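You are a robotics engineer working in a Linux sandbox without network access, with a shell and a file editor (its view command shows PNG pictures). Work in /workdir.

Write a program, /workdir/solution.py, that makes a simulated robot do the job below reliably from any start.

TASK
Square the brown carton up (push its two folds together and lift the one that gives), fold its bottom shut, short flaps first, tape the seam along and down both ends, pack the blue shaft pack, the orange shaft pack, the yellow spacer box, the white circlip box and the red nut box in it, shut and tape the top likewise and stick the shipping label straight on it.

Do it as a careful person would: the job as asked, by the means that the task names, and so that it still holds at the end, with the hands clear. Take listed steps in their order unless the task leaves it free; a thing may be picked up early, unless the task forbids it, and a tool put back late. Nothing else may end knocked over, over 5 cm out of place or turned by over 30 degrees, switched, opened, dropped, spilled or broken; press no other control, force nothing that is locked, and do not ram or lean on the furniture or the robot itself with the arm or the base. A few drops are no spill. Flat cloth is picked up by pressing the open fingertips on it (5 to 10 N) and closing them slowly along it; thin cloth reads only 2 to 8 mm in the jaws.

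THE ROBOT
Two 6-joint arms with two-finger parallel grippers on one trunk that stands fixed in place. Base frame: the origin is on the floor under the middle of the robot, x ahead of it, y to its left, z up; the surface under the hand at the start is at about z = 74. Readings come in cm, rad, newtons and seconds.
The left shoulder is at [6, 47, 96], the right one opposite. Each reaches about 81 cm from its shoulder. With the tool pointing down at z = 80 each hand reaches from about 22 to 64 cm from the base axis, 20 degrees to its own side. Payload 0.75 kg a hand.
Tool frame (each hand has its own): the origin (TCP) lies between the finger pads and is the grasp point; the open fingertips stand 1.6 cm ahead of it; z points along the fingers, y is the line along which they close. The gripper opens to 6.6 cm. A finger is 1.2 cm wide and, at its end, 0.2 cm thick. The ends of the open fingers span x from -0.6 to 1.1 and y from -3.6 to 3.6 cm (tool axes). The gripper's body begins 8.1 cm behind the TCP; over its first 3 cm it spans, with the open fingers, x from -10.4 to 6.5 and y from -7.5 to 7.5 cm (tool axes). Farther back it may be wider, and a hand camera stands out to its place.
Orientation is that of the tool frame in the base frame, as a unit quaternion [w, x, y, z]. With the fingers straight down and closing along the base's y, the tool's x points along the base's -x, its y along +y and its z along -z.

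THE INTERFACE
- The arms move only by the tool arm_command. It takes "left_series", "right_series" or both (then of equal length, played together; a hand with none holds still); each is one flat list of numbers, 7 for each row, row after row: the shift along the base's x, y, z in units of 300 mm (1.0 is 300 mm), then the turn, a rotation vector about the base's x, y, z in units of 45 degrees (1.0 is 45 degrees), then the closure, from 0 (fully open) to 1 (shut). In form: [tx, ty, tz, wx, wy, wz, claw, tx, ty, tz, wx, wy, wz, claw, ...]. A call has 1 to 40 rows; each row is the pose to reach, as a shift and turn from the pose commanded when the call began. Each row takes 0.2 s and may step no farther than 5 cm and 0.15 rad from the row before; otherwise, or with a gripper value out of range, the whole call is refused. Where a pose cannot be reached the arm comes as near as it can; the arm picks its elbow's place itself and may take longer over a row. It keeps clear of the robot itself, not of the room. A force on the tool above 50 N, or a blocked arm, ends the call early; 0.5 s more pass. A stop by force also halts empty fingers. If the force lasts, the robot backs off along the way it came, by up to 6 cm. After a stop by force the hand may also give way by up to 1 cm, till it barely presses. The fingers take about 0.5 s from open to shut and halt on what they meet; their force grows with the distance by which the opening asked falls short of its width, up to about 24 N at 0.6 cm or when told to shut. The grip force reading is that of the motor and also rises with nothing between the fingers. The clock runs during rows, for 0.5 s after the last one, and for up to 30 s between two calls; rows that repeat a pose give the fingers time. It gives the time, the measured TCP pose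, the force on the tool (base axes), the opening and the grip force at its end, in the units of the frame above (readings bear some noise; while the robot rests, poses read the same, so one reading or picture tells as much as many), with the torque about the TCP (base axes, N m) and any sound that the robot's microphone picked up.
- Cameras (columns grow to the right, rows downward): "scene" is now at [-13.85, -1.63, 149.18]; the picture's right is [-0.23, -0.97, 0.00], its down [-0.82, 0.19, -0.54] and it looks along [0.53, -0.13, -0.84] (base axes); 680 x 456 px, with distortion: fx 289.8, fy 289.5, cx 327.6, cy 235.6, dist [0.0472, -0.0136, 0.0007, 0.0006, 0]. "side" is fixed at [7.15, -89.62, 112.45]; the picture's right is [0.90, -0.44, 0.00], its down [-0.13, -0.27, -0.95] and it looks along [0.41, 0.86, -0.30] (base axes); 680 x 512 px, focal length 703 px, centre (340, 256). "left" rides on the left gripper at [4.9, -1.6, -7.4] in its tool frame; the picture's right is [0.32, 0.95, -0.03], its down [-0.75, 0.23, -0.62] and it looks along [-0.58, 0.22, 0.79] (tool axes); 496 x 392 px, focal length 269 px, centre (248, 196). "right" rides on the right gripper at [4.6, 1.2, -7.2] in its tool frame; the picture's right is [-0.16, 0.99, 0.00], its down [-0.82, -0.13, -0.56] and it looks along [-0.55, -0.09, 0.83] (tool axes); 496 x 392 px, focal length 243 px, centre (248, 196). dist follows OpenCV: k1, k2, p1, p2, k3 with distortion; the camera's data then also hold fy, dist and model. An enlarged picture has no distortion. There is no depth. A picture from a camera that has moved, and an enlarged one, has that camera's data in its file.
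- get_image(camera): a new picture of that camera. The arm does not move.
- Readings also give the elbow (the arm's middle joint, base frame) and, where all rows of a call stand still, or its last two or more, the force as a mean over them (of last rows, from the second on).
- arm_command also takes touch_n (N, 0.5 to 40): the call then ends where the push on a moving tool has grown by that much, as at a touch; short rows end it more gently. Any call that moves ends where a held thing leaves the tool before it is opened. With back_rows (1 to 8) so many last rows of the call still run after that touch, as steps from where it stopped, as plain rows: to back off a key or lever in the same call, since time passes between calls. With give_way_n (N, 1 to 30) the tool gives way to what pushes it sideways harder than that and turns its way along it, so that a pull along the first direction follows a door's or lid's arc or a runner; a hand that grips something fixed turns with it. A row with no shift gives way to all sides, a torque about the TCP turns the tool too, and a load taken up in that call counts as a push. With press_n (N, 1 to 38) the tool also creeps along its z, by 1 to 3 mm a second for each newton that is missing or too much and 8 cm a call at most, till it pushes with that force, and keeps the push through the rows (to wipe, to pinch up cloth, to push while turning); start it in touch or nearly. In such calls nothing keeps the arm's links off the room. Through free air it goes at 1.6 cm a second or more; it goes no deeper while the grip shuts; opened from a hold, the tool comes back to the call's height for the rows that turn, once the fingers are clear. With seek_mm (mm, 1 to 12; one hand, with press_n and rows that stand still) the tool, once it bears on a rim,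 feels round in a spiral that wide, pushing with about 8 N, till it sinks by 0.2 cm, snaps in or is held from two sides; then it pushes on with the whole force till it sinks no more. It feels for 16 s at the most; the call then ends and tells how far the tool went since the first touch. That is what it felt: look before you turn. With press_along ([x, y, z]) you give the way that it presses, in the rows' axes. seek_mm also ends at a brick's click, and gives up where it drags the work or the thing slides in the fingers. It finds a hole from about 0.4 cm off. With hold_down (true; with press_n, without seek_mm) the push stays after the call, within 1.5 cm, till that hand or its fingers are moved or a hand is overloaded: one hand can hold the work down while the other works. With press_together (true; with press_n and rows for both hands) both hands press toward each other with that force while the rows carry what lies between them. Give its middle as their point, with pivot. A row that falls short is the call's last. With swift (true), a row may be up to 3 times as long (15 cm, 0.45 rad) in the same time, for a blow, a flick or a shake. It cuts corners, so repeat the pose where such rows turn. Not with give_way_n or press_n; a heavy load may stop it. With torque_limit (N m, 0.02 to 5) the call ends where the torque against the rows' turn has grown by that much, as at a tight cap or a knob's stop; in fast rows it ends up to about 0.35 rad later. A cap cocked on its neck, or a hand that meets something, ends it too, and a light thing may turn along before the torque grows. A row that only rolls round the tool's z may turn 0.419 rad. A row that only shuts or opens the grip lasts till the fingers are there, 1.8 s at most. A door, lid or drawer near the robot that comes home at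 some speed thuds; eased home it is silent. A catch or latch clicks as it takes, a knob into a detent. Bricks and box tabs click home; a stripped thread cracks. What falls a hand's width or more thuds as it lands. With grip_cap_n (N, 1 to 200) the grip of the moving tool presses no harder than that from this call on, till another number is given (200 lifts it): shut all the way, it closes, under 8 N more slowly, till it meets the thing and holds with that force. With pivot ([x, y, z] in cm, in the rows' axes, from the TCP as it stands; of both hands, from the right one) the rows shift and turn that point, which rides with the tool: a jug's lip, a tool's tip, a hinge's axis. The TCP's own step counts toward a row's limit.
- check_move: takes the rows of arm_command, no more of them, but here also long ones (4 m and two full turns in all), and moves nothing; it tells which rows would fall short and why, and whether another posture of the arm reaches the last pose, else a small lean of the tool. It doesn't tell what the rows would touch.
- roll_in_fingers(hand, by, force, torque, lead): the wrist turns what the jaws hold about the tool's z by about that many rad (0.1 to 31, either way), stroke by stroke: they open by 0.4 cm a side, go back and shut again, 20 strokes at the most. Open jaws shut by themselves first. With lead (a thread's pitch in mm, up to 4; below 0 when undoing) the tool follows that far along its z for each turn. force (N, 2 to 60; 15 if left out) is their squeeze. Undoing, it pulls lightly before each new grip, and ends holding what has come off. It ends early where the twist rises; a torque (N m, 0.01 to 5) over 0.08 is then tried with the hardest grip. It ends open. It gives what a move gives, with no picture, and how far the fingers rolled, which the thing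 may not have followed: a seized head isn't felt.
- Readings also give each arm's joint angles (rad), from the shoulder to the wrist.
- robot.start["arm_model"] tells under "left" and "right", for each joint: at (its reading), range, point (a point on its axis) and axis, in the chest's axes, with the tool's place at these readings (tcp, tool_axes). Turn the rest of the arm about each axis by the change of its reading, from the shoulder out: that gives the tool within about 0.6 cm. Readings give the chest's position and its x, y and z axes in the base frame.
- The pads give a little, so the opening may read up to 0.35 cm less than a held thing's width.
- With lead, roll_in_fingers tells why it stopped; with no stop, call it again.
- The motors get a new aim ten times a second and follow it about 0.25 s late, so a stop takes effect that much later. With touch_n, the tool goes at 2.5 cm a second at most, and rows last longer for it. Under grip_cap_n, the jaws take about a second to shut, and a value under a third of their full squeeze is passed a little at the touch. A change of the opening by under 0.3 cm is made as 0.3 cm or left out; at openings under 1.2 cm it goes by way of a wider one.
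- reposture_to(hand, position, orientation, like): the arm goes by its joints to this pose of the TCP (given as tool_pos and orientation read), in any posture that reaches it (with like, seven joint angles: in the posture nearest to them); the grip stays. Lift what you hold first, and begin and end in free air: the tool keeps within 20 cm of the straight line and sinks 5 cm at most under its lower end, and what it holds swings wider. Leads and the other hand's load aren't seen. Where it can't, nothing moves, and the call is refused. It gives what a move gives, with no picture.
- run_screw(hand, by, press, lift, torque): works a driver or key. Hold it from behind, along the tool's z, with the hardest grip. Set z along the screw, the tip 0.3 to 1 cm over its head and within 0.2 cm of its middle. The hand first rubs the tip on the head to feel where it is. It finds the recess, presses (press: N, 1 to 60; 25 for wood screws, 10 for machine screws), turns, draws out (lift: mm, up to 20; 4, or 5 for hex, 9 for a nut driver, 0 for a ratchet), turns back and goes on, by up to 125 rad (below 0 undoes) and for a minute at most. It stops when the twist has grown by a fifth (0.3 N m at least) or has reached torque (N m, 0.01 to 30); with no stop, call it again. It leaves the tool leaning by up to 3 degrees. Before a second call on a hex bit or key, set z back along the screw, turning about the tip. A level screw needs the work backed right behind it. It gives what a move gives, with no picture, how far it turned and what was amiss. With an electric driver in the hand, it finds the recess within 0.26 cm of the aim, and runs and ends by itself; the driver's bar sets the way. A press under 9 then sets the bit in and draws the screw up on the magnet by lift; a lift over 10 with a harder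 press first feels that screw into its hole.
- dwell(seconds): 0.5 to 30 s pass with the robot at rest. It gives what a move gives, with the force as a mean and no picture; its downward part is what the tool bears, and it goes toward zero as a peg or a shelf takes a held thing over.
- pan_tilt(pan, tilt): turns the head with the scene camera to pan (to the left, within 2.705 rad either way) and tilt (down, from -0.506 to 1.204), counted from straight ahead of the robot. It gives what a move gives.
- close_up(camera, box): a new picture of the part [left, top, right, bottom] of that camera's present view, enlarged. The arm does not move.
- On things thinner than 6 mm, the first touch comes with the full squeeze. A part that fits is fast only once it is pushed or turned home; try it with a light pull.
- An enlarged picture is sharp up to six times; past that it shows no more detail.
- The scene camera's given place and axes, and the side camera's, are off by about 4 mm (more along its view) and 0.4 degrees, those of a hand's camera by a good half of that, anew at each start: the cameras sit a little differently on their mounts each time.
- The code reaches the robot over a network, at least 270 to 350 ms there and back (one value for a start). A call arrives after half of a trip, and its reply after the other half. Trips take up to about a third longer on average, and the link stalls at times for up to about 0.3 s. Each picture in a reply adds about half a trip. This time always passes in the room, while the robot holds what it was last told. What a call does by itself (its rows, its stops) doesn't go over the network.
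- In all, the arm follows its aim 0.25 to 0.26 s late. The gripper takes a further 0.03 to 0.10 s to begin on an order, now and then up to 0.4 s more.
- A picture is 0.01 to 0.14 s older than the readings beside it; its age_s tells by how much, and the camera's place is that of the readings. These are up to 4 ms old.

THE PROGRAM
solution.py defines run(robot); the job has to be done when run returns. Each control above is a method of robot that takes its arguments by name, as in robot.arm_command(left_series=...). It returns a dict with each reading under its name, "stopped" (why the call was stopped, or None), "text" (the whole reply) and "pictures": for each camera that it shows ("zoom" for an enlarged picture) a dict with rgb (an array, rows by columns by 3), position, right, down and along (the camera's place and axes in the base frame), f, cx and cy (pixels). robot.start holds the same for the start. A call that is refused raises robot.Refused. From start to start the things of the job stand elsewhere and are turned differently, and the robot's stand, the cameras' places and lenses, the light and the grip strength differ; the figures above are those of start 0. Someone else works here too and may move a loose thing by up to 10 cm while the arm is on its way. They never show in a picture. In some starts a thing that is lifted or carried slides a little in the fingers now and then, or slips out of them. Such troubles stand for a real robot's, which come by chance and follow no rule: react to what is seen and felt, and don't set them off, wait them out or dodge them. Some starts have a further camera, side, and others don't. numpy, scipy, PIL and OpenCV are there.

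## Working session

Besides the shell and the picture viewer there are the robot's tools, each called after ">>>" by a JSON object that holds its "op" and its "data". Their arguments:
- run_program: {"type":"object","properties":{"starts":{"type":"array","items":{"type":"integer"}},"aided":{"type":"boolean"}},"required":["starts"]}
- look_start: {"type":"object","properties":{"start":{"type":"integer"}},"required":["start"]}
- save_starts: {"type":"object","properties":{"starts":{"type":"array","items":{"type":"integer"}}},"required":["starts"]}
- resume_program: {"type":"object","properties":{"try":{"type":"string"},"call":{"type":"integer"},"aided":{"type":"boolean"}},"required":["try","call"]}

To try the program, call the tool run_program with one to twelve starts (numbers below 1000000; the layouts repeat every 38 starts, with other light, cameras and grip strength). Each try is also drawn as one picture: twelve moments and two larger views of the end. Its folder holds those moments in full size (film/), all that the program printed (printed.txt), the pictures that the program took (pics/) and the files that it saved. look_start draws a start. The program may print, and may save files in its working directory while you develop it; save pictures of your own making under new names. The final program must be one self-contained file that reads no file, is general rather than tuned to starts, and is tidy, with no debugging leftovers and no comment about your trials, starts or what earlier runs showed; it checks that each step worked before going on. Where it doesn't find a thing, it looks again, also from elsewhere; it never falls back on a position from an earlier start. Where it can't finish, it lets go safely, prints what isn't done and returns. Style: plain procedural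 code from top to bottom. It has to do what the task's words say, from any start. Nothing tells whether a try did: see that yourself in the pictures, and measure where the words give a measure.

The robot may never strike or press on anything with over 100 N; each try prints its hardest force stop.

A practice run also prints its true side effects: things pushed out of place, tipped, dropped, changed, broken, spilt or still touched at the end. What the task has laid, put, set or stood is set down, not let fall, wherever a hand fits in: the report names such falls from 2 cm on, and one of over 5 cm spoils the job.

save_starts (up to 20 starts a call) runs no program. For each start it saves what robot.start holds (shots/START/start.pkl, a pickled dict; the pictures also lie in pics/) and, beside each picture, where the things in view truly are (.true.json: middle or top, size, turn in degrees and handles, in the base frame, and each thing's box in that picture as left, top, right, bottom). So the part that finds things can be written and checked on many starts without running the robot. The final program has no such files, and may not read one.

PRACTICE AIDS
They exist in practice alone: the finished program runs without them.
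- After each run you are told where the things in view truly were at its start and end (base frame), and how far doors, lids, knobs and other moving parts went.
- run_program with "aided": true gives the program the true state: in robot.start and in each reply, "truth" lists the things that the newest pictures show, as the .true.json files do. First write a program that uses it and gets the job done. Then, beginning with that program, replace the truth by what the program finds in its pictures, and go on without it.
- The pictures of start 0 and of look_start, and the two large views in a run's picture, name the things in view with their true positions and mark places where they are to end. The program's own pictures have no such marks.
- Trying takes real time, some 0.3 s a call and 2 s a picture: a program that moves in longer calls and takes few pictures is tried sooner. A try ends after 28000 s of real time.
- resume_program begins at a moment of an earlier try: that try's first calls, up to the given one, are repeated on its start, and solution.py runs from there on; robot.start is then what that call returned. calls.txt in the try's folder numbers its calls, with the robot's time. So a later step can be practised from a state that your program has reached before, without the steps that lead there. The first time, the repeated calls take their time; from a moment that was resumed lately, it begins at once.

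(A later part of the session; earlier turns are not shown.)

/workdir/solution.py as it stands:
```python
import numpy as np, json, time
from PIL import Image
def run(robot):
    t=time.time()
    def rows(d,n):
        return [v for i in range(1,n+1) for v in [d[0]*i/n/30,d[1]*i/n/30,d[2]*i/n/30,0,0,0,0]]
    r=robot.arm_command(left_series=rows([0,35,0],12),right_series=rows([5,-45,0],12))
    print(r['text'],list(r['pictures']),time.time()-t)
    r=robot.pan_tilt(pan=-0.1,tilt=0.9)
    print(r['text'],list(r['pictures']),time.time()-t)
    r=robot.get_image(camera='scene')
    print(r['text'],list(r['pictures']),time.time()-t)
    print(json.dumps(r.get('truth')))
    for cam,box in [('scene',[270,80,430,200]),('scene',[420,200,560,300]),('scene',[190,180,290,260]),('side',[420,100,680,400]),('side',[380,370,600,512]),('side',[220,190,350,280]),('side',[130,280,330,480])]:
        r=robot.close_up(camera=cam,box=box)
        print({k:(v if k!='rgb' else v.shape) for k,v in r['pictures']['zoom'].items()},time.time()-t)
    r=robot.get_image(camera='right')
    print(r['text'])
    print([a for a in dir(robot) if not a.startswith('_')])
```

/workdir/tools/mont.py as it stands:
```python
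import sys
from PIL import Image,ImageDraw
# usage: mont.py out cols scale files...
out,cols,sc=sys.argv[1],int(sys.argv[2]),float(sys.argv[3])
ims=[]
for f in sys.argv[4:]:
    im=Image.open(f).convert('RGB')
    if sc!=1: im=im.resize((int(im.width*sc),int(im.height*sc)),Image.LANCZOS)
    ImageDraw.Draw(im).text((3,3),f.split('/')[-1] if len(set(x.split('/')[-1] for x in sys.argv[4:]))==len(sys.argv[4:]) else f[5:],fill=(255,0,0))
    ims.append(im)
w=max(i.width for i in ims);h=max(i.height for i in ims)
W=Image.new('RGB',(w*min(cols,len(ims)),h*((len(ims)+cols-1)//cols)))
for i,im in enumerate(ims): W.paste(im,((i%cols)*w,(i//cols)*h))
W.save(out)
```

View /workdir/v/a.png

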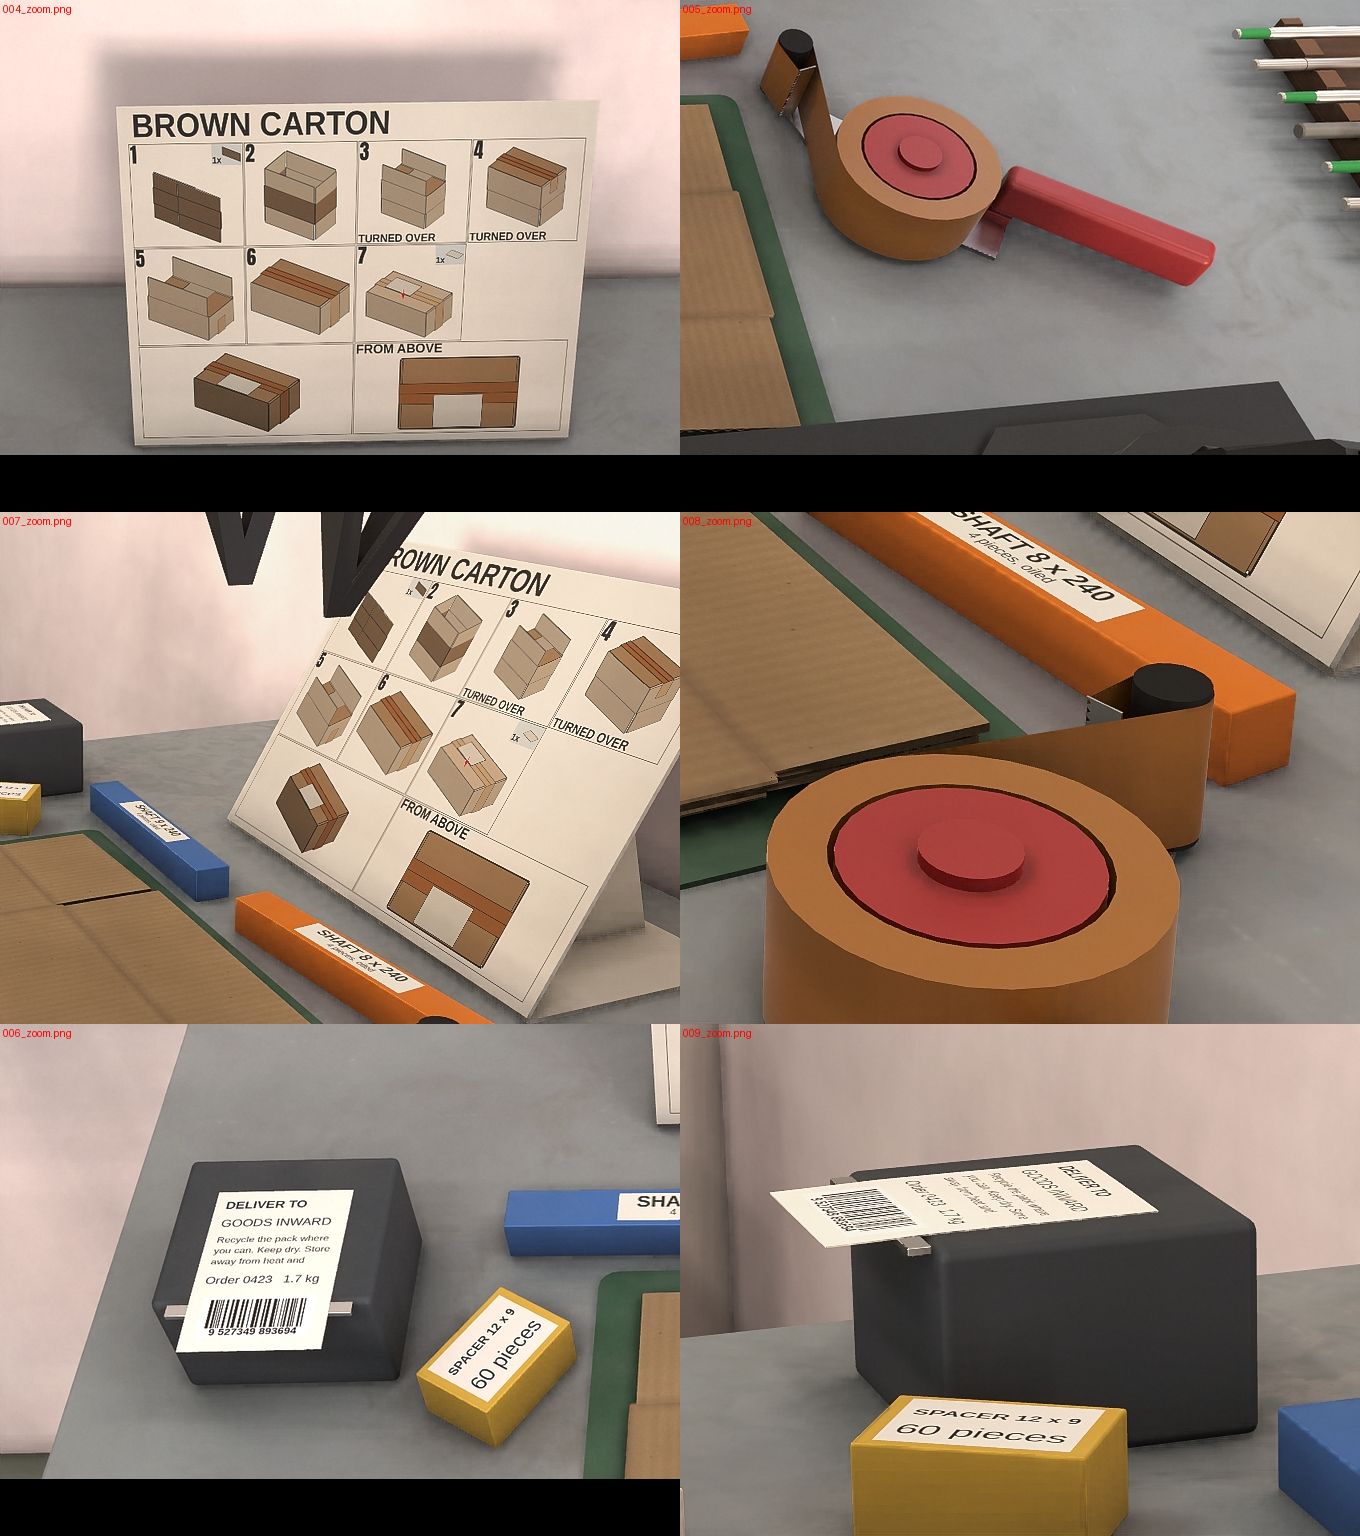

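```bash
cd /workdir; mkdir -p src exp; cat > src/lib0.py <<'EOF'
import numpy as np, json, time, pickle, base64
import cv2
from scipy.spatial.transform import Rotation as Rot
np.set_printoptions(precision=2, suppress=True, linewidth=200)
HANDS = ("left", "right")
S = {}
G = {}
X, Y, Z = np.eye(3)
def unit(v):
    v = np.asarray(v, float); return v / np.linalg.norm(v)
def rot(axis, deg): return Rot.from_rotvec(unit(axis) * np.radians(deg)).as_matrix()
def rotvec(R): return Rot.from_matrix(R).as_rotvec()
def from_quat(q): return Rot.from_quat([q[1], q[2], q[3], q[0]]).as_matrix()
def to_quat(R):
    q = Rot.from_matrix(R).as_quat(); return [float(q[3]), float(q[0]), float(q[1]), float(q[2])]
def tool(z, x=None, y=None):
    z = unit(z)
    if x is None: x = unit(np.cross(y, z))
    else: x = unit(np.asarray(x, float) - z * (z @ x))
    return np.column_stack([x, np.cross(z, x), z])
DOWN = tool(-Z, x=-X)
def call(name, **kw):
    r = getattr(G['robot'], name)(**kw)
    S['n'] += 1
    if 'left_tool_pos' in r: S['read'] = {k: v for k, v in r.items() if k not in ('pictures', 'truth')}
    for t in r.get('truth', []) or []: S['truth'][t['name']] = dict(t, n=S['n'])
    return r
def pose(h):
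    r = S['read']; return np.array(r[h + '_tool_pos'], float), from_quat(r[h + '_orientation'])
def force(h): return np.array(S['read'][h + '_wrist_force'])
def width(h): return S['read'][h + '_width']
def begin(robot):
    G['robot'] = robot
    if STATE:
        S.update(pickle.loads(base64.b64decode(STATE)))
        for t in robot.start.get('truth', []) or []: S['truth'][t['name']] = dict(t, n=S['n'])
        return
    r = robot.start
    S.update(n=0, truth={}, model=r['arm_model'], chest=np.array(r['chest position']))
    S['read'] = {k: v for k, v in r.items() if k not in ('pictures', 'truth')}
    for t in r.get('truth', []) or []: S['truth'][t['name']] = dict(t, n=0)
    S['cmd'] = {h: pose(h) for h in HANDS}
    S['claw'] = {h: 0.0 for h in HANDS}
def ckpt(name=''):
    pickle.dump(S, open(f"state_{S['n']}.pkl", 'wb')); print('CKPT', S['n'], name, 't=', S['read']['clock'])
def interp(a, b, t):
    return a[0] + (b[0] - a[0]) * t, Rot.from_rotvec(rotvec(b[1] @ a[1].T) * t).as_matrix() @ a[1]
def play(paths, **kw):
    """paths: hand -> list of (p,R,claw), equal length."""
    n = len(next(iter(paths.values())))
    for i in range(0, n, 40):
        args = {}
        for h, path in paths.items():
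            p0, R0 = S['cmd'][h]; rows = []; last = np.zeros(3)
            for p, R, c in path[i:i + 40]:
                w = rotvec(R @ R0.T); a = np.linalg.norm(w)
                if a > 1 and w @ last < 0: w = w * (1 - 2 * np.pi / a)
                last = w
                rows += [*((p - p0) / 30), *(w / (np.pi / 4)), c]
            args[h + '_series'] = [float(v) for v in rows]
        r = call('arm_command', **args, **kw)
        extra = [l for l in r['text'].split('\n') if not l.startswith(('clock', 'left_', 'right_', 'chest', 'head', 'left joints', 'right joints'))]
        if extra or r['stopped']: print('  !', S['n'], r['stopped'], extra)
        for h, path in paths.items():
            p, R, c = path[i:i + 40][-1]
            S['cmd'][h] = pose(h) if r['stopped'] or 'press_n' in kw else (p, R); S['claw'][h] = c
        if r['stopped']: return r
    return r
def go(step=3.0, turn=0.13, hold=0, opts=None, **goals):
    """goals: hand=[(p,R,claw)...] or a single one; None keeps."""
    goals = {h: g if isinstance(g, list) else [g] for h, g in goals.items()}
    cur = {h: (*S['cmd'][h], S['claw'][h]) for h in goals}
    paths = {h: [] for h in goals}
    for k in range(max(len(g) for g in goals.values())):
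        nxt = {}
        for h, g in goals.items():
            w = (list(g[min(k, len(g) - 1)]) + [None, None])[:3]
            nxt[h] = tuple(cur[h][j] if w[j] is None else (np.asarray(w[j], float) if j < 2 else w[j]) for j in range(3))
        n = max(1, *[int(np.ceil(max(np.linalg.norm(nxt[h][0] - cur[h][0]) / step, np.linalg.norm(rotvec(nxt[h][1] @ cur[h][1].T)) / turn))) for h in goals])
        for h in goals:
            paths[h] += [(*interp(cur[h], nxt[h], i / n), cur[h][2] + (nxt[h][2] - cur[h][2]) * i / n) for i in range(1, n + 1)]
        cur = nxt
    for h in goals: paths[h] += [paths[h][-1]] * hold
    return play(paths, **(opts or {}))
def show(tag='', hands=HANDS):
    for h in hands:
        p, R = pose(h); pc, Rc = S['cmd'][h]
        print(f"{S['n']} {tag} {h[0]} p={p} dp={p-pc} dR={np.degrees(rotvec(R@Rc.T)).round(1)} F={force(h)} T={np.array(S['read'][h+'_wrist_torque'])} w={width(h)} g={S['read'][h+'_finger_force']}")
def project(cam, p):
    d = np.asarray(p, float) - cam['position']
    x, y = (d @ cam['right']) / (d @ cam['along']), (d @ cam['down']) / (d @ cam['along'])
    if 'dist' in cam:
        k1, k2, p1, p2, k3 = cam['dist']; r2 = x * x + y * y; k = 1 + k1 * r2 + k2 * r2 ** 2 + k3 * r2 ** 3
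        x, y = x * k + 2 * p1 * x * y + p2 * (r2 + 2 * x * x), y * k + p1 * (r2 + 2 * y * y) + 2 * p2 * x * y
    return np.stack([cam['cx'] + cam['f'] * x, cam['cy'] + cam.get('fy', cam['f']) * y], -1)
def image(c):
    p = call('get_image', camera=c)['pictures'][c]
    S.setdefault('cams', {})[c] = {k: v for k, v in p.items() if k != 'rgb'}
    return p
def zoom(c, p, half):
    if c not in S.get('cams', {}): image(c)
    cam = S['cams'][c]; u, v = project(cam, p); r = half * cam['f'] / ((np.asarray(p) - cam['position']) @ cam['along'])
    W, H = {'scene': (680, 456), 'side': (680, 512)}.get(c, (496, 392))
    box = [int(max(0, u - r)), int(max(0, v - r * H / W)), int(min(W, u + r)), int(min(H, v + r * H / W))]
    return call('close_up', camera=c, box=box)['pictures']['zoom']
def angles(tag=''):
    T = S['truth']; c = T['brown carton']
    print(S['n'], tag, 'carton', c['centre'], c['yaw'], c['tilt'], '' if c['n'] == S['n'] else '(old)', {k[13:].replace(' flap', '').replace('bottom', 'B').replace('top', 'T').replace(' ', ''): t['now'] for k, t in sorted(T.items()) if 'now' in t and t['n'] == S['n']})
EOF
cat > tools/mk.py <<'EOF'
import sys,base64,glob
# mk.py exp.py [run call]
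st=''
if len(sys.argv)>2:
    f=glob.glob(f'/workdir/runs/{sys.argv[2]}*/**/state_{sys.argv[3]}.pkl',recursive=True)[0]
    st=base64.b64encode(open(f,'rb').read()).decode()
open('/workdir/solution.py','w').write(open('/workdir/src/lib0.py').read()+f'\nSTATE={st!r}\n'+open(sys.argv[1]).read())
EOF
cat > exp/e1.py <<'EOF'
def run(robot):
    begin(robot)
    go(left=([32,45,104],DOWN),right=([32,-50,106],DOWN),step=4.5); show()
    call('pan_tilt',pan=-0.1,tilt=0.9); image('scene')
    c=image('right'); p,R=pose('right')
    al=R.T@c['along']; cp=R.T@(c['position']-p); print(al,cp)
    # camera straight down above gun
    a=DOWN@al; Rd=rot(np.cross(a,-Z),np.degrees(np.arccos(-a[2])))@DOWN
    go(right=(np.array([41,-52.8,102])-Rd@cp,Rd),hold=3); show()
    image('right')
    zoom('right',[37.2,-52.8,76.7],18)
    go(right=(np.array([45,-42.8,95])-Rd@cp,Rd),hold=3); show()
    image('right')
    zoom('right',[45,-42.8,76.7],7)
    # gripper from side
    image('side')
    cam=S['cams']['side']; 
    P=cam['position']+cam['along']*65; 
    Rg=tool(cam['down'],y=-cam['along']*-1)
    go(right=(P+cam['down']*8,Rg),hold=3); show()
    zoom('side',P,20)
    Rg=tool(cam['down'],x=-cam['along'])
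    go(right=(P+cam['down']*8,Rg),hold=3); show()
    zoom('side',P,20)
    go(right=(None,None,1.0),hold=3); show()
    zoom('side',P+cam['down']*5,8)
    Rg=tool(cam['down'],y=cam['along']+cam['right'])
    go(right=(None,Rg,0.0),hold=3); show()
    zoom('side',P+cam['down']*5,8)
    print(robot.check_move(right_series=[3,0,0,0,0,0,0])['text'])
    print(robot.check_move(right_series=[0,0,0,0,0,0,0]))
EOF
python3 tools/mk.py exp/e1.py
```

```text
(no output)
```

>>> {"op": "run_program", "data": {"starts": [0], "aided": true}}

```text
start 0: the program ran to its end; ended at 30 s after 21 calls; force stops 0; side effects: none; picture: runs/004_start0/film.png
truly, at the start (base frame, cm): brown carton middle [36.7, -8.2, 74.2], turned -94.0 degrees; blue shaft pack middle [55.3, -0.3, 75.2], turned -95.0 degrees; brown carton inside top [32.2, -7.9, 82.4], turned -94.0 degrees; orange shaft pack middle [54.6, -30.7, 75.2], turned -88.0 degrees; yellow spacer box middle [45.1, 12.3, 75.6], turned -37.0 degrees; white circlip box middle [31.0, 12.9, 75.6], turned -176.0 degrees; red nut box middle [32.3, 32.5, 75.6], turned 102.0 degrees; shipping label middle [48.8, 24.0, 81.3], turned -94.0 degrees; brown carton left bottom flap middle [28.3, -2.1, 74.9], turned to 0.0 degrees (shut 90.0, open 0.0); brown carton front bottom flap middle [27.6, -7.5, 74.2], turned to 0.0 degrees (shut 90.0, open 0.0); brown carton left wall middle [37.1, -2.7, 74.9], turned to 2.0 degrees (shut 90.0, open 0.0); label feeder middle [51.3, 23.8, 77.6], turned -94.0 degrees; brown carton back bottom flap middle [26.4, -23.5, 75.2], turned to 0.0 degrees (shut 90.0, open 0.0); brown carton back wall middle [35.5, -24.2, 75.2], turned to 178.0 degrees (shut 90.0, open 0.0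); brown carton left top flap middle [45.8, -3.4, 74.9], turned to 0.0 degrees (shut 90.0, open 0.0); brown carton front top flap middle [45.8, -8.9, 74.2], turned to 0.0 degrees (shut 90.0, open 0.0)
truly, at the end (base frame, cm): brown carton middle [36.7, -8.2, 74.2], turned -94.0 degrees; blue shaft pack middle [55.3, -0.3, 75.2], turned -95.0 degrees; brown carton inside top [32.2, -7.9, 82.4], turned -94.0 degrees; orange shaft pack middle [54.6, -30.7, 75.2], turned -88.0 degrees; yellow spacer box middle [45.1, 12.3, 75.6], turned -37.0 degrees; white circlip box middle [31.0, 12.9, 75.6], turned -176.0 degrees; red nut box middle [32.3, 32.5, 75.6], turned 102.0 degrees; shipping label middle [48.8, 24.0, 81.3], turned -94.0 degrees; brown carton right wall middle [35.1, -29.7, 74.5], turned to 2.0 degrees (shut 90.0, open 0.0); brown carton right bottom flap middle [26.4, -29.0, 74.5], turned to -0.0 degrees (shut 90.0, open 0.0); brown carton back wall middle [35.5, -24.2, 75.2], turned to 178.0 degrees (shut 90.0, open 0.0); brown carton right top flap middle [43.8, -30.3, 74.5], turned to -0.0 degrees (shut 90.0, open 0.0); brown carton back bottom flap middle [26.4, -23.5, 75.2], turned to 0.0 degrees (shut 90.0, open 0.0); red tape gun middle [37.2, -52.8, 76.7], turned 53.0 degrees; brown carton back top flap middle [44.6, -24.8, 75.2], turned to 0.0 degrees (shut 90.0, open 0.0); brown carton front bottom flap middle [27.6, -7.5, 74.2], turned to 0.0 degrees (shut 90.0, open 0.0)
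truly, parts that move: brown carton left bottom flap turns from 90 (shut) to 0 (open) degrees: 0 at the start, 0 to 0 on the way, 0 at the end; brown carton front bottom flap turns from 90 (shut) to 0 (open) degrees: 0 at the start, 0 to 0 on the way, 0 at the end; brown carton left wall turns from 90 (shut) to 0 (open) degrees: 2 at the start, 2 to 2 on the way, 2 at the end; brown carton back bottom flap turns from 90 (shut) to 0 (open) degrees: 0 at the start, 0 to 0 on the way, 0 at the end; brown carton back wall turns from 90 (shut) to 0 (open) degrees: 178 at the start, 178 to 178 on the way, 178 at the end; brown carton left top flap turns from 90 (shut) to 0 (open) degrees: 0 at the start, 0 to 0 on the way, 0 at the end; brown carton front top flap turns from 90 (shut) to 0 (open) degrees: 0 at the start, 0 to 0 on the way, 0 at the end; brown carton right wall turns from 90 (shut) to 0 (open) degrees: 2 at the start, 2 to 2 on the way, 2 at the end
 2.8], 'yaw': -95.0, 'tilt': 0, 'foot_top_z': [73.8, 76.6]}, {'name': 'brown carton inside', 'top': [32.2, -7.9, 82.4], 'size': [25.8, 14.8], 'yaw': -94.0}, {'name': 'orange shaft pack', 'centre': [54.6, -30.7, 75.2], 'size': [24.6, 3.0, 2.8], 'yaw': -88.0, 'tilt': 0, 'foot_top_z': [73.8, 76.6]}, {'name': 'yellow spacer box', 'centre': [45.1, 12.3, 75.6], 'size': [7.5, 5.1, 3.5], 'yaw': -37.0, 'tilt': 0, 'foot_top_z': [73.8, 77.3]}, {'name': 'white circlip box', 'centre': [31.0, 12.9, 75.6], 'size': [7.5, 5.1, 3.5], 'yaw': -176.0, 'tilt': 0, 'foot_top_z': [73.8, 77.3]}, {'name': 'red nut box', 'centre': [32.3, 32.5, 75.6], 'size': [7.5, 5.1, 3.5], 'yaw': 102.0, 'tilt': 0, 'foot_top_z': [73.8, 77.3]}, {'name': 'shipping label', 'centre': [48.8, 24.0, 81.3], 'size': [7.6, 11.4, 0.0], 'yaw': -94.0, 'tilt': 0, 'foot_top_z':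 [81.3, 81.4]}, {'name': 'brown carton right wall', 'centre': [35.1, -29.7, 74.5], 'moves': 'turns', 'axis': [-1.0, 0.07, 0.0], 'pivot': [35.7, -21.7, 74.4], 'now': 2.0, 'shut_open': [90.0, 0.0]}, {'name': 'brown carton right bottom flap', 'centre': [26.4, -29.0, 74.5], 'handles': [[23.3, -26.2, 74.4]], 'moves': 'turns', 'axis': [0.07, 1.0, -0.03], 'pivot': [30.4, -29.3, 74.5], 'now': -0.0, 'shut_open': [90.0, 0.0]}, {'name': 'brown carton back wall', 'centre': [35.5, -24.2, 75.2], 'moves': 'turns', 'axis': [-1.0, 0.07, 0.0], 'pivot': [34.5, -37.6, 75.0], 'now': 178.0, 'shut_open': [90.0, 0.0]}, {'name': 'brown carton right top flap', 'centre': [43.8, -30.3, 74.5], 'handles': [[47.0, -30.5, 74.5]], 'moves': 'turns', 'axis': [-0.07, -1.0, 0.03], 'pivot': [39.7, -30.0, 74.5], 'now': -0.0, 'shut_open': [90.0, 0.0]}, {'name': 'brown carton back bottom flap', 'centre': [26.4, -23.5, 75.2], 'handles': [[22.8, -27.6, 75.2]], 'moves': 'turns', 'axis': [-0.07, -1.0, 0.0], 'pivot': [30.4, -23.8, 75.2], 'now': 0.0, 'shut_open': [90.0, 0.0]}, {'name': 'red tape gun', 'centre': [37.2, -52.8, 76.7], 'size': [30.7, 12.5, 5.8], 'yaw': 53.0, 'tilt': 0, 'foot_top_z': [73.8, 79.6], 'handles': [[33.0, -61.4, 76.7]]}, {'name': 'brown carton back top flap', 'centre': [44.6, -24.8, 75.2], 'handles': [[47.8, -25.1, 75.2]], 'moves': 'turns', 'axis': [0.07, 1.0, 0.0], 'pivot': [40.5, -24.5, 75.2], 'now': 0.0, 'shut_open': [90.0, 0.0]}, {'name': 'brown carton front bottom flap', 'centre': [27.6, -7.5, 74.2], 'handles': [[24.7, -2.9, 74.2]], 'moves': 'turns', 'axis': [0.07, 1.0, 0.0], 'pivot': [31.6, -7.8, 74.2], 'now': 0.0, 'shut_open': [90.0, 0.0]}], 'pictures': {}}
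```

```bash
cd /workdir; cut -c1-400 runs/004_start0/printed.txt; ls runs/004_start0/pics/*.png | tr '\n' ' '; python3 tools/mont.py v/a.png 2 1 runs/004_start0/pics/*_zoom.png
```

```text
1  l p=[ 32.23  44.77 104.12] dp=[ 0.23 -0.23  0.12] dR=[-0.6  0.9 -0.2] F=[ 7.8 -1.3  2.2] T=[ 0.04 -0.01  0.03] w=6.6 g=0.1
1  r p=[ 31.75 -50.06 106.41] dp=[-0.25 -0.06  0.41] dR=[ 0.9  0.5 -0.1] F=[ 0.8 -0.4  0.6] T=[0.   0.26 0.02] w=6.6 g=0.1
[-0.55 -0.09  0.83] [ 4.58  1.23 -7.09]
5  l p=[ 32.24  44.89 104.12] dp=[ 0.24 -0.11  0.12] dR=[-0.7  0.9  0. ] F=[ 7.7 -1.   3.2] T=[0.07 0.   0.  ] w=6.6 g=0.1
5  r p=[ 40.61 -53.14  94.05] dp=[-0.28  0.08  0.57] dR=[ 1.  -0.3 -0.9] F=[-10.1   2.4  -1.1] T=[ 0.   -0.28 -0.04] w=6.6 g=0.1
8  l p=[ 32.24  44.89 104.12] dp=[ 0.24 -0.11  0.12] dR=[-0.7  0.9  0. ] F=[ 8.9 -1.1  3. ] T=[0.1  0.   0.02] w=6.6 g=0.1
8  r p=[ 44.47 -43.44  87.  ] dp=[-0.42 -0.22  0.52] dR=[ 0.8  0.2 -0.7] F=[-10.2  -1.5   1.7] T=[-0.07  0.2   0.07] w=6.6 g=0.0
12  l p=[ 32.24  44.89 104.12] dp=[ 0.24 -0.11  0.12] dR=[-0.7  0.9  0. ] F=[ 8.1 -1.6  1.7] T=[0.06 0.01 0.03] w=6.6 g=0.1
12  r p=[ 32.74 -36.21  85.21] dp=[-0.32 -0.2   0.02] dR=[0.1 0.6 0.1] F=[ 8.9  3.8 -4. ] T=[ 0.05  0.09 -0.02] w=6.6 g=0.1
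14  l p=[ 32.24  44.89 104.12] dp=[ 0.24 -0.11  0.12] dR=[-0.7  0.9  0. ] F=[ 8.5 -0.8  2.2] T=[ 0.04 -0.02  0.03] w=6.6 g=0.0
14  r p=[ 32.56 -36.28  85.42] dp=[-0.5  -0.27  0.23] dR=[ 0.4  1.8 -0.2] F=[-3.8 -2.1 -1.4] T=[ 0.05 -0.17  0.06] w=6.6 g=0.1
16  l p=[ 32.24  44.89 104.12] dp=[ 0.24 -0.11  0.12] dR=[-0.7  0.9  0. ] F=[ 7.5 -1.5  2.3] T=[ 0.06 -0.01  0.  ] w=6.6 g=0.0
16  r p=[ 32.56 -36.32  85.41] dp=[-0.5  -0.31  0.22] dR=[ 0.6  1.9 -0.2] F=[-1.7 -0.8 -2.7] T=[ 0.02 -0.14  0.04] w=0.0 g=16.8
18  l p=[ 32.24  44.89 104.12] dp=[ 0.24 -0.11  0.12] dR=[-0.7  0.9  0. ] F=[ 7.1 -1.8  1.9] T=[ 0.01 -0.04  0.01] w=6.6 g=0.1
18  r p=[ 32.81 -36.17  85.29] dp=[-0.25 -0.16  0.1 ] dR=[-0.7 -0.2  0.5] F=[ 4.8  2.7 -3.1] T=[ 0.22 -0.17  0.  ] w=6.58 g=0.1
right hand would fall short: row 1 (row 1: joint 2 at its end (1 is at the shoulder); short by 61.5 cm and 0.0 rad; no clear posture reaches the last pose from here)
{'stopped': None, 'text': 'every row is in reach', 'every row is in reach': '', 'truth': [{'name': 'brown carton', 'centre': [36.7, -8.2, 74.2], 'size': [27.0, 10.1, 0.4], 'yaw': -94.0, 'tilt': 0, 'foot_top_z': [74.0, 74.4]}, {'name': 'blue shaft pack', 'centre': [55.3, -0.3, 75.2], 'size': [24.6, 3.0, 2.8], 'yaw': -95.0, 'tilt': 0, 'foot_top_z': [73.8, 76.6]}, {'name': 'brown carton inside', 'top
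runs/004_start0/pics/000_left.png runs/004_start0/pics/000_right.png runs/004_start0/pics/000_scene.png runs/004_start0/pics/000_side.png runs/004_start0/pics/003_scene.png runs/004_start0/pics/004_right.png runs/004_start0/pics/006_right.png runs/004_start0/pics/007_zoom.png runs/004_start0/pics/010_right.png runs/004_start0/pics/011_zoom.png runs/004_start0/pics/012_side.png runs/004_start0/pics/014_zoom.png runs/004_start0/pics/017_zoom.png runs/004_start0/pics/019_zoom.png runs/004_start0/pics/022_zoom.png 
```

View /workdir/v/a.png

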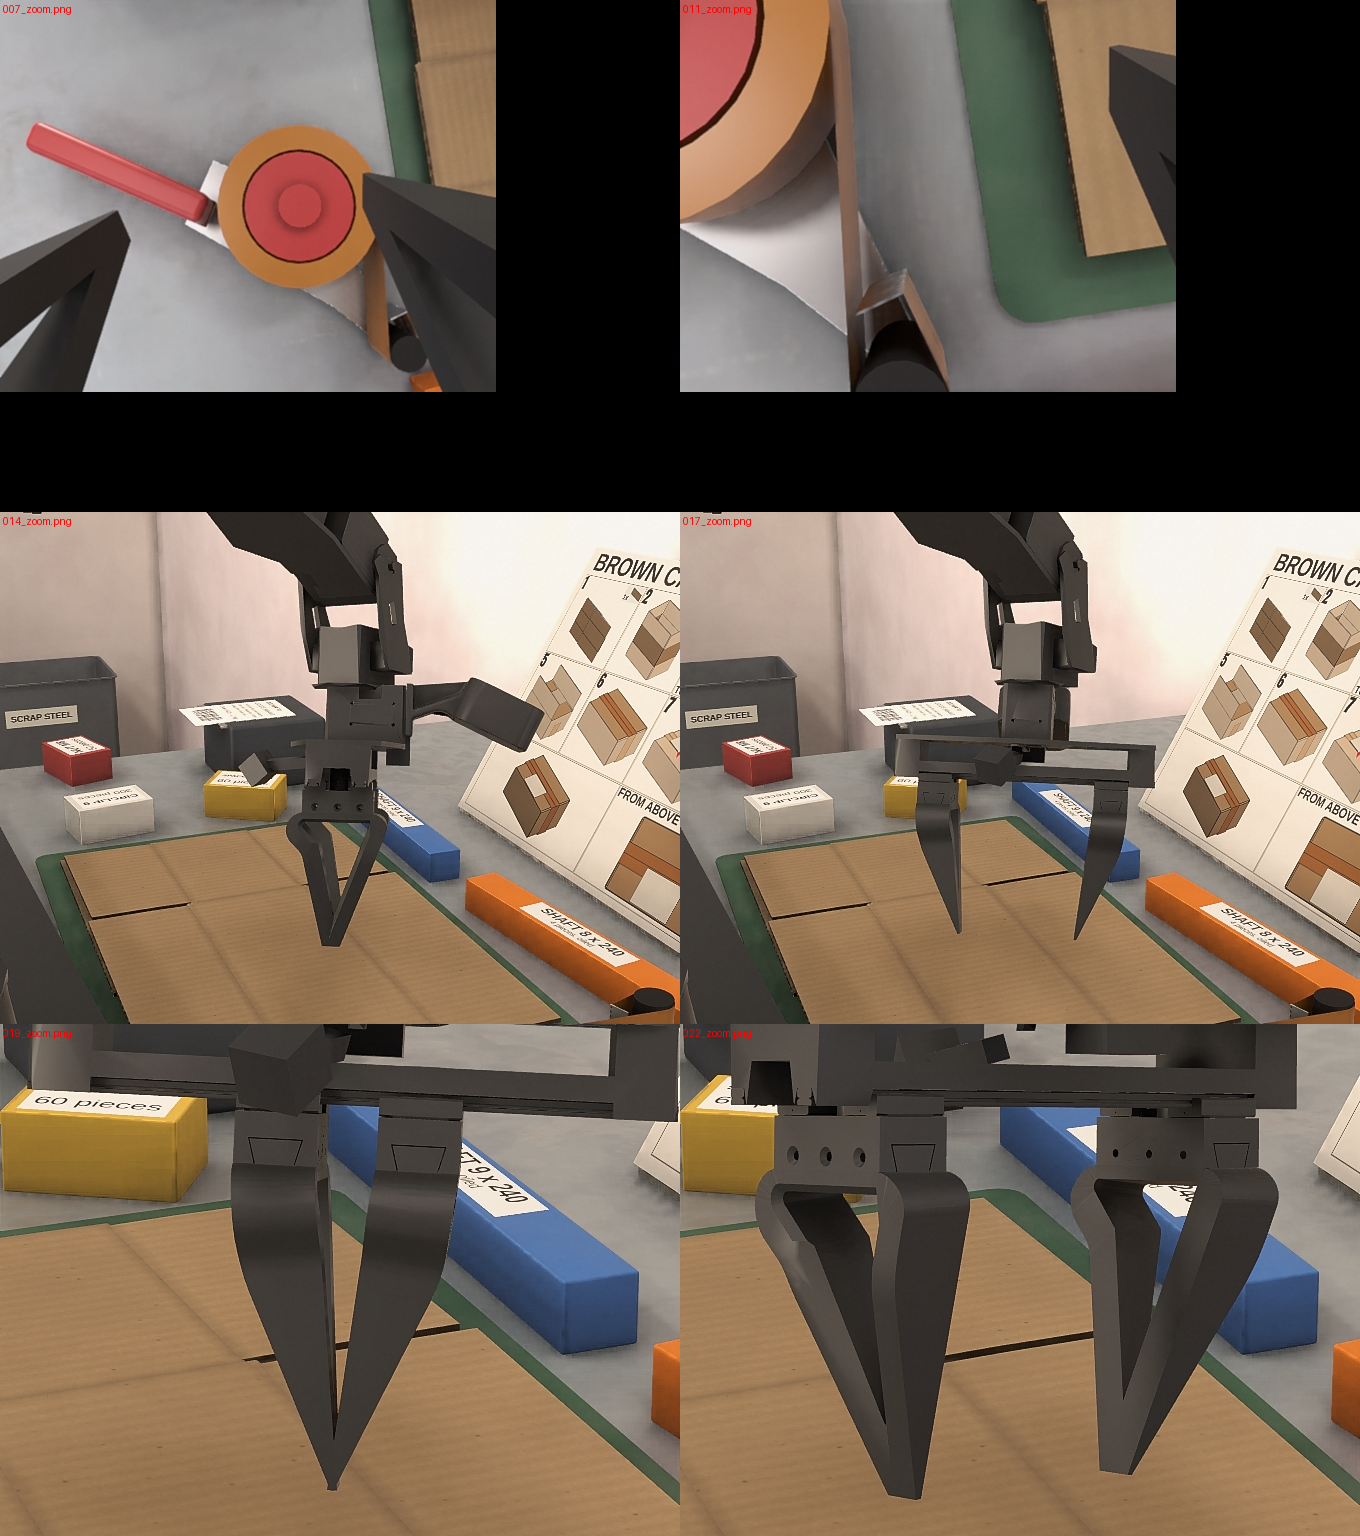

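```bash
cd /workdir; cat > tools/geo.py <<'EOF'
import json,numpy as np,cv2
from PIL import Image
np.set_printoptions(precision=2,suppress=True,linewidth=200)
def load(f):
    c=json.load(open(f.replace('.png','.json')))
    c={k:(np.array(v,float) if isinstance(v,list) else v) for k,v in c.items()}
    c['rgb']=np.array(Image.open(f).convert('RGB'));return c
def ray(c,u,v):
    x=(u-c['cx'])/c['f'];y=(v-c['cy'])/c.get('fy',c['f'])
    return c['along']+x*c['right']+y*c['down']
def onz(c,u,v,z):
    d=ray(c,u,v);return c['position']+d*(z-c['position'][2])/d[2]
def tri(obs):
    A=np.zeros((3,3));b=np.zeros(3)
    for c,u,v in obs:
        d=ray(c,u,v);d/=np.linalg.norm(d);M=np.eye(3)-np.outer(d,d);A+=M;b+=M@c['position']
    return np.linalg.solve(A,b)
def project(cam, p):
    d = np.asarray(p, float) - cam['position']
    x, y = (d @ cam['right']) / (d @ cam['along']), (d @ cam['down']) / (d @ cam['along'])
    if 'dist' in cam:
        k1, k2, p1, p2, k3 = cam['dist']; r2 = x * x + y * y; k = 1 + k1 * r2 + k2 * r2 ** 2 + k3 * r2 ** 3
        x, y = x * k + 2 * p1 * x * y + p2 * (r2 + 2 * x * x), y * k + p1 * (r2 + 2 * y * y) + 2 * p2 * x * y
    return np.stack([cam['cx'] + cam['f'] * x, cam['cy'] + cam.get('fy', cam['f']) * y], -1)
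def rectify(c,o,a,b,w,h,ppc):
    i,j=np.meshgrid((np.arange(int(w*ppc))+.5)/ppc-w/2,(np.arange(int(h*ppc))+.5)/ppc-h/2)
    uv=project(c,np.asarray(o)+i[...,None]*a+j[...,None]*b).astype(np.float32)-0.5
    return cv2.remap(c['rgb'],uv[...,0],uv[...,1],cv2.INTER_LINEAR)
EOF
cat > /tmp/a.py <<'EOF'
import sys;sys.path.insert(0,'/workdir/tools')
from geo import *
c=load('runs/003_start0/pics/005_zoom.png');s=load('runs/003_start0/pics/008_zoom.png')
print('roller',tri([(c,116,41),(s,1174-680,683-512)]),onz(c,116,41,79.3),onz(s,1174-680,683-512,79.3))
print('hub',tri([(c,240,152),(s,971-680,848-512)]),onz(c,240,152,79.6),onz(s,971-680,848-512,79.6))
print('blade',tri([(c,136,66),(s,1087-680,695-512)]))
a=np.array([np.cos(np.radians(53)),np.sin(np.radians(53)),0]);b=np.array([a[1],-a[0],0])
ims=[]
for z in (79.2,78.2,74.1):
    im=rectify(c,[37.2,-52.8,z],a,b,36,14,36)
    for i in range(-18,19,2): cv2.line(im,((i+18)*36,0),((i+18)*36,14*36),(0,255,255) if i%10==0 else (90,160,160),1)
    for i in range(-6,7,2): cv2.line(im,(0,(i+7)*36),(36*36,(i+7)*36),(0,255,255) if i==0 else (90,160,160),1)
    ims.append(im)
Image.fromarray(np.vstack(ims[:2])).save('v/a.png')
EOF
python3 /tmp/a.py; python3 -c "
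import json,glob
for s in range(38):
    T={}
    for f in glob.glob(f'shots/{s}/pics/*.true.json'):
        for t in json.load(open(f))['things']: T[t['name']]=t
    def g(n):
        t=T.get(n)
        return '-' if t is None else f\"{t['centre'][0]:.0f},{t['centre'][1]:.0f}/{t['yaw']:.0f}\"+('' if t['tilt']==0 else 'TILT')
    print(s,*[g(n) for n in ['blue shaft pack','orange shaft pack','yellow spacer box','white circlip box','red nut box','label feeder']], {tuple(t['size']) for n,t in T.items() if 'box' in n or 'pack' in n}-{(24.6, 3.0, 2.8),(7.5, 5.1, 3.5)} or '')
"
```

```text
roller [ 50.11 -44.34  79.12] [ 49.96 -44.23  79.3 ] [ 49.85 -44.59  79.3 ]
hub [ 38.99 -49.15  79.31] [ 38.79 -48.95  79.6 ] [ 38.71 -49.5   79.6 ]
blade [ 46.78 -44.45  79.73]
0 55,-0/-95 55,-31/-88 45,12/-37 31,13/-176 32,32/102 51,24/-94 
1 68,-23/-75 62,7/-80 39,33/-100 31,22/-109 41,18/-128 53,30/-81 {(7.5, 5.1, 3.7)}
2 64,9/-94 62,-22/-94 35,24/-111 44,36/123 46,19/29TILT 63,33/-114 {(6.9, 4.7, 3.9)}
3 67,-19/105 64,7/109 43,18/49 54,21/-101 32,27/-105 70,28/-81 {(7.6, 5.1, 3.8)}
4 66,-37/90 64,-9/99 41,11/6 48,3/9 33,12/-74 64,13/-108 {(7.0, 4.7, 3.7)}
5 68,-14/-75 61,12/-75 26,24/-79 37,22/106 49,23/-151 48,37/-77 {(8.0, 5.4, 3.8)}
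6 58,-25/-98 68,14/170 52,26/72 33,34/-105 48,17/-128 - {(7.1, 4.8, 3.7)}
7 63,12/-101 61,-18/-83 35,27/-33 43,22/72 39,36/-74 58,34/-58 {(7.4, 5.0, 3.9)}
8 63,-12/-98 63,-40/-109 44,12/3 45,22/-88 34,12/27 - {(7.0, 4.7, 4.0)}
9 65,15/-92 65,-17/-92 44,27/31 44,40/73 54,29/66 - {(6.9, 4.7, 3.8)}
10 56,-40/-108 61,-14/-104 37,19/-66 34,9/-10 46,9/86 - {(7.2, 4.9, 3.7)}
11 60,-25/-102 57,-3/-100 36,29/153 50,10/-41TILT 66,12/-27 - {(7.1, 4.8, 3.7)}
12 57,-34/77 61,-4/74 48,18/-107 32,15/-102 40,29/-145 - {(7.4, 5.0, 3.6)}
13 61,15/-100 62,-18/91 29,11/25TILT 35,32/-34 39,17/-65 50,29/-88 {(7.4, 5.0, 3.9)}
14 62,8/-77 65,-22/-82 42,28/-28 40,39/-16 29,30/133 - {(7.7, 5.2, 4.0)}
15 67,12/95 70,-19/-72 37,24/82 47,35/-90 47,21/-145 61,33/-98 {(7.0, 4.7, 3.5)}
16 54,-29/76 56,-2/97 40,17/-105 31,17/-12 34,32/114 54,27/-106 {(6.9, 4.6, 4.0)}
17 64,-22/103 62,11/-84 32,18/-3 38,32/14 44,18/-136 52,31/-85 {(7.5, 5.0, 3.9)}
18 67,11/87 68,-20/-88 34,21/40 42,34/-139 51,42/-150 - {(7.1, 4.8, 3.5)}
19 68,-17/-114 59,-42/-92 34,0/-98TILT 44,18/-158 44,9/-81 - {(7.6, 5.2, 3.7)}
20 64,-25/-84 64,7/-90 43,38/138 30,18/103 44,28/12 57,31/-89 {(7.2, 4.8, 3.5)}
21 68,14/-85 70,-18/-90 33,18/-167 37,27/-19 37,37/32 53,32/-114 {(6.9, 4.7, 3.6)}
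22 65,-21/86 61,10/-60 36,25/-159 32,16/-173 46,31/-108 61,31/-80 {(7.2, 4.9, 3.6)}
23 53,-28/-88 56,7/76 32,20/159 32,33/-97 49,16/86TILT - {(7.3, 5.0, 3.9)}
24 60,-13/-114 56,-42/79 49,0/-44TILT 46,14/115 35,11/37 - {(6.9, 4.7, 4.0)}
25 70,-19/103 65,9/129 33,23/-73 47,18/-128 45,28/-94 - {(7.5, 5.0, 4.0)}
26 66,-15/107 66,18/0 43,18/-54 48,26/93 33,30/121 60,27/-82 {(7.7, 5.2, 4.0)}
27 60,-4/-72 58,-30/-89 46,10/172 46,20/-110 32,7/-167TILT - {(7.4, 5.0, 3.6)}
28 59,10/95 62,-18/-96 39,35/21 30,29/78 48,25/-15 - {(7.7, 5.2, 3.6)}
29 58,-40/-104 63,-6/-111 33,14/158 48,27/87 45,11/59 - {(7.6, 5.2, 3.7)}
30 67,-18/91 67,12/86 45,42/-65 39,27/-20 35,41/-154 60,34/-121 {(7.2, 4.8, 4.0)}
31 60,-42/-103 62,-12/90 39,9/-38 49,7/-90 46,20/141 - {(7.7, 5.2, 3.9)}
32 64,-13/85 64,14/-76 33,36/41 31,24/-158 34,45/36 51,40/-84 {(7.5, 5.0, 3.8)}
33 69,22/172 61,-21/-98 43,24/157 43,41/-58 34,25/89 61,36/-95 {(7.4, 5.0, 3.5)}
34 63,-22/95 58,10/97 32,36/-99 43,19/-48 27,21/-143 48,32/-80 {(7.2, 4.9, 3.7)}
35 58,-10/-97 55,-37/-103 44,26/-114 41,10/74 32,21/-36 - {(7.0, 4.8, 3.8)}
36 63,-13/-90 63,-41/-93 50,2/168TILT 47,13/176 34,18/33 - {(7.8, 5.3, 3.5)}
37 67,-15/-89 59,-38/-97 43,4/-53 43,24/-30 45,13/-11 - {(7.2, 4.9, 3.8)}
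```

View /workdir/v/a.png

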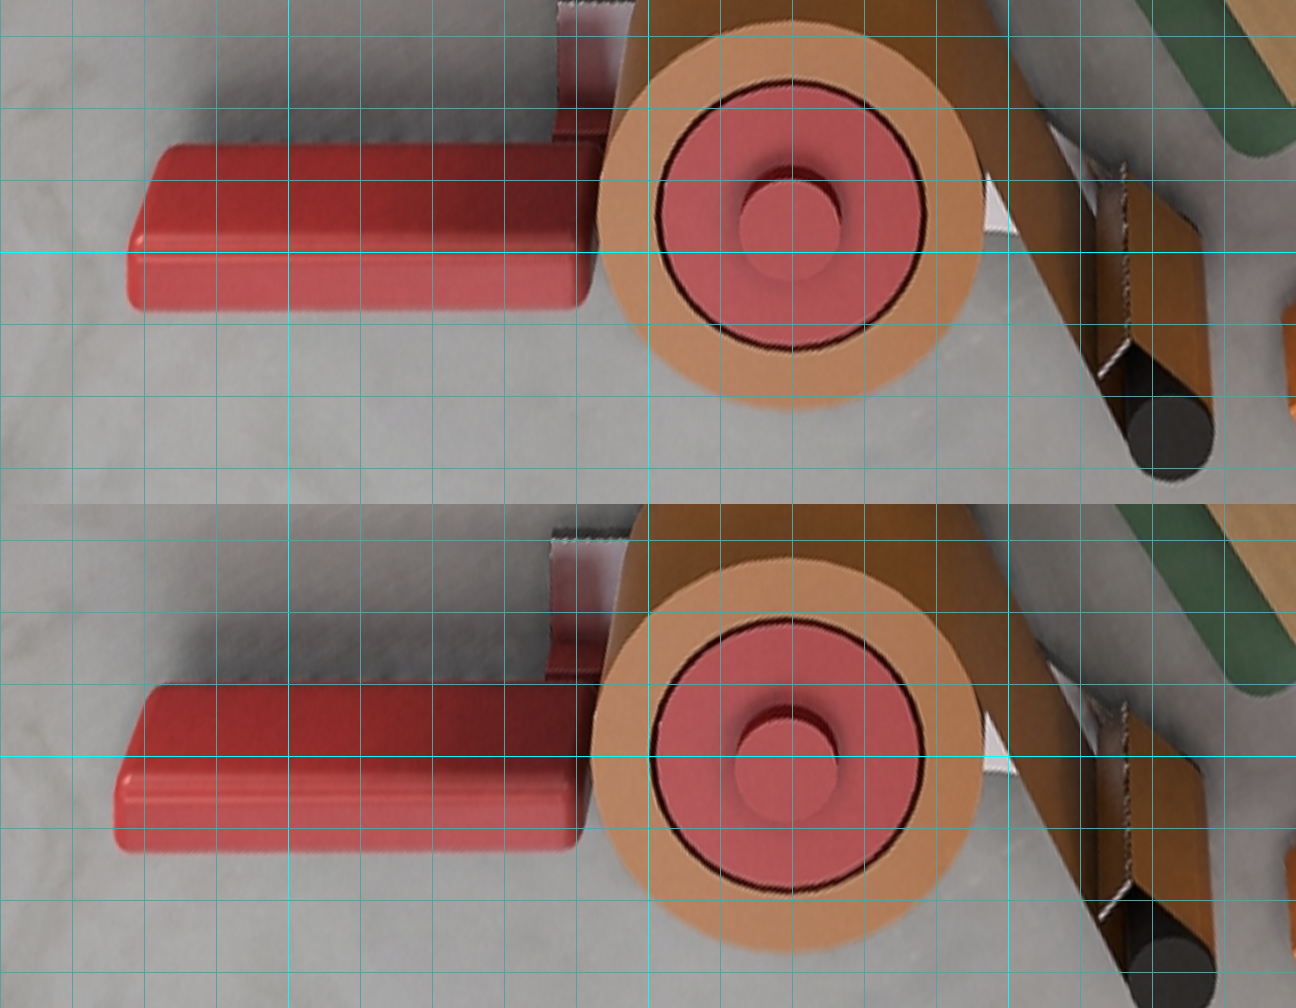

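```bash
cd /workdir; cat >> src/lib0.py <<'EOF'
TIP = np.array([0.25, 0, 1.6])
def tip_at(p, R, claw=None): return (np.asarray(p, float) - R @ TIP, R, claw)
def tip(h):
    p, R = pose(h); return p + R @ TIP
import builtins, atexit
_log = open('log.txt', 'w')
def print(*a):
    builtins.print(*a, file=_log); _log.flush()
EOF
cat > exp/e2.py <<'EOF'
def run(robot):
    begin(robot)
    c=S['truth']['brown carton']; C=np.array(c['centre']); C[2]-=0.2
    u=rot(Z,c['yaw'])@X; w=np.cross(Z,u)
    S.update(C=C,u=u,w=w)
    call('pan_tilt',pan=-0.1,tilt=0.9)
    def RL(t): return tool(-Z*np.cos(np.radians(t))+u*np.sin(np.radians(t)),x=u)
    def RR(t): return tool(-Z*np.cos(np.radians(t))-u*np.sin(np.radians(t)),x=-u)
    pl=C-15.2*u; pr=C+31.5*u
    go(left=tip_at(pl+12*Z,RL(15)),right=tip_at(pr+12*Z,RR(15)),step=4); show()
    go(left=tip_at(pl+2*Z,RL(15)),right=tip_at(pr+2*Z,RR(15)),step=2); show()
    go(left=tip_at(pl-1*Z,RL(15)),step=0.3,opts=dict(touch_n=4)); show('touch',['left']); print(tip('left'))
    for k in range(8):
        go(right=tip_at(pr+(1.5-0.4*k)*Z,RR(15)),hold=2); show('down',['right']); print(tip('right'))
    image('side'); zoom('side',pr,8); zoom('side',pl,8); image('left'); image('right')
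    ckpt()
    go(right=tip_at(pr+0.1*Z,RR(15)),hold=1)
    for k in range(5):
        go(right=tip_at(pr+0.1*Z-u*0.7*(k+1),RR(15)),step=0.4,hold=2); show('push'); 
    image('side'); angles()
    H=C+13.5*u-u*0.8
    for ph in (8,20,35,50,65,80,90):
        a=np.radians(ph); r=16-min(2,ph/30)
        go(right=tip_at(H+u*(16*np.cos(a)-0.8)+Z*r*np.sin(a),RR(min(55,15+ph*0.7))),left=tip_at(pl-0.3*Z,RL(np.clip(ph-35,15,55))),step=1); show(str(ph))
        image('side'); angles()
    ckpt()
    go(right=(S['cmd']['right'][0]+u*8,),step=1)
    image('side'); angles()
    call('dwell',seconds=5);image('scene'); angles()
    ckpt()
EOF
python3 tools/mk.py exp/e2.py
```

```text
(no output)
```

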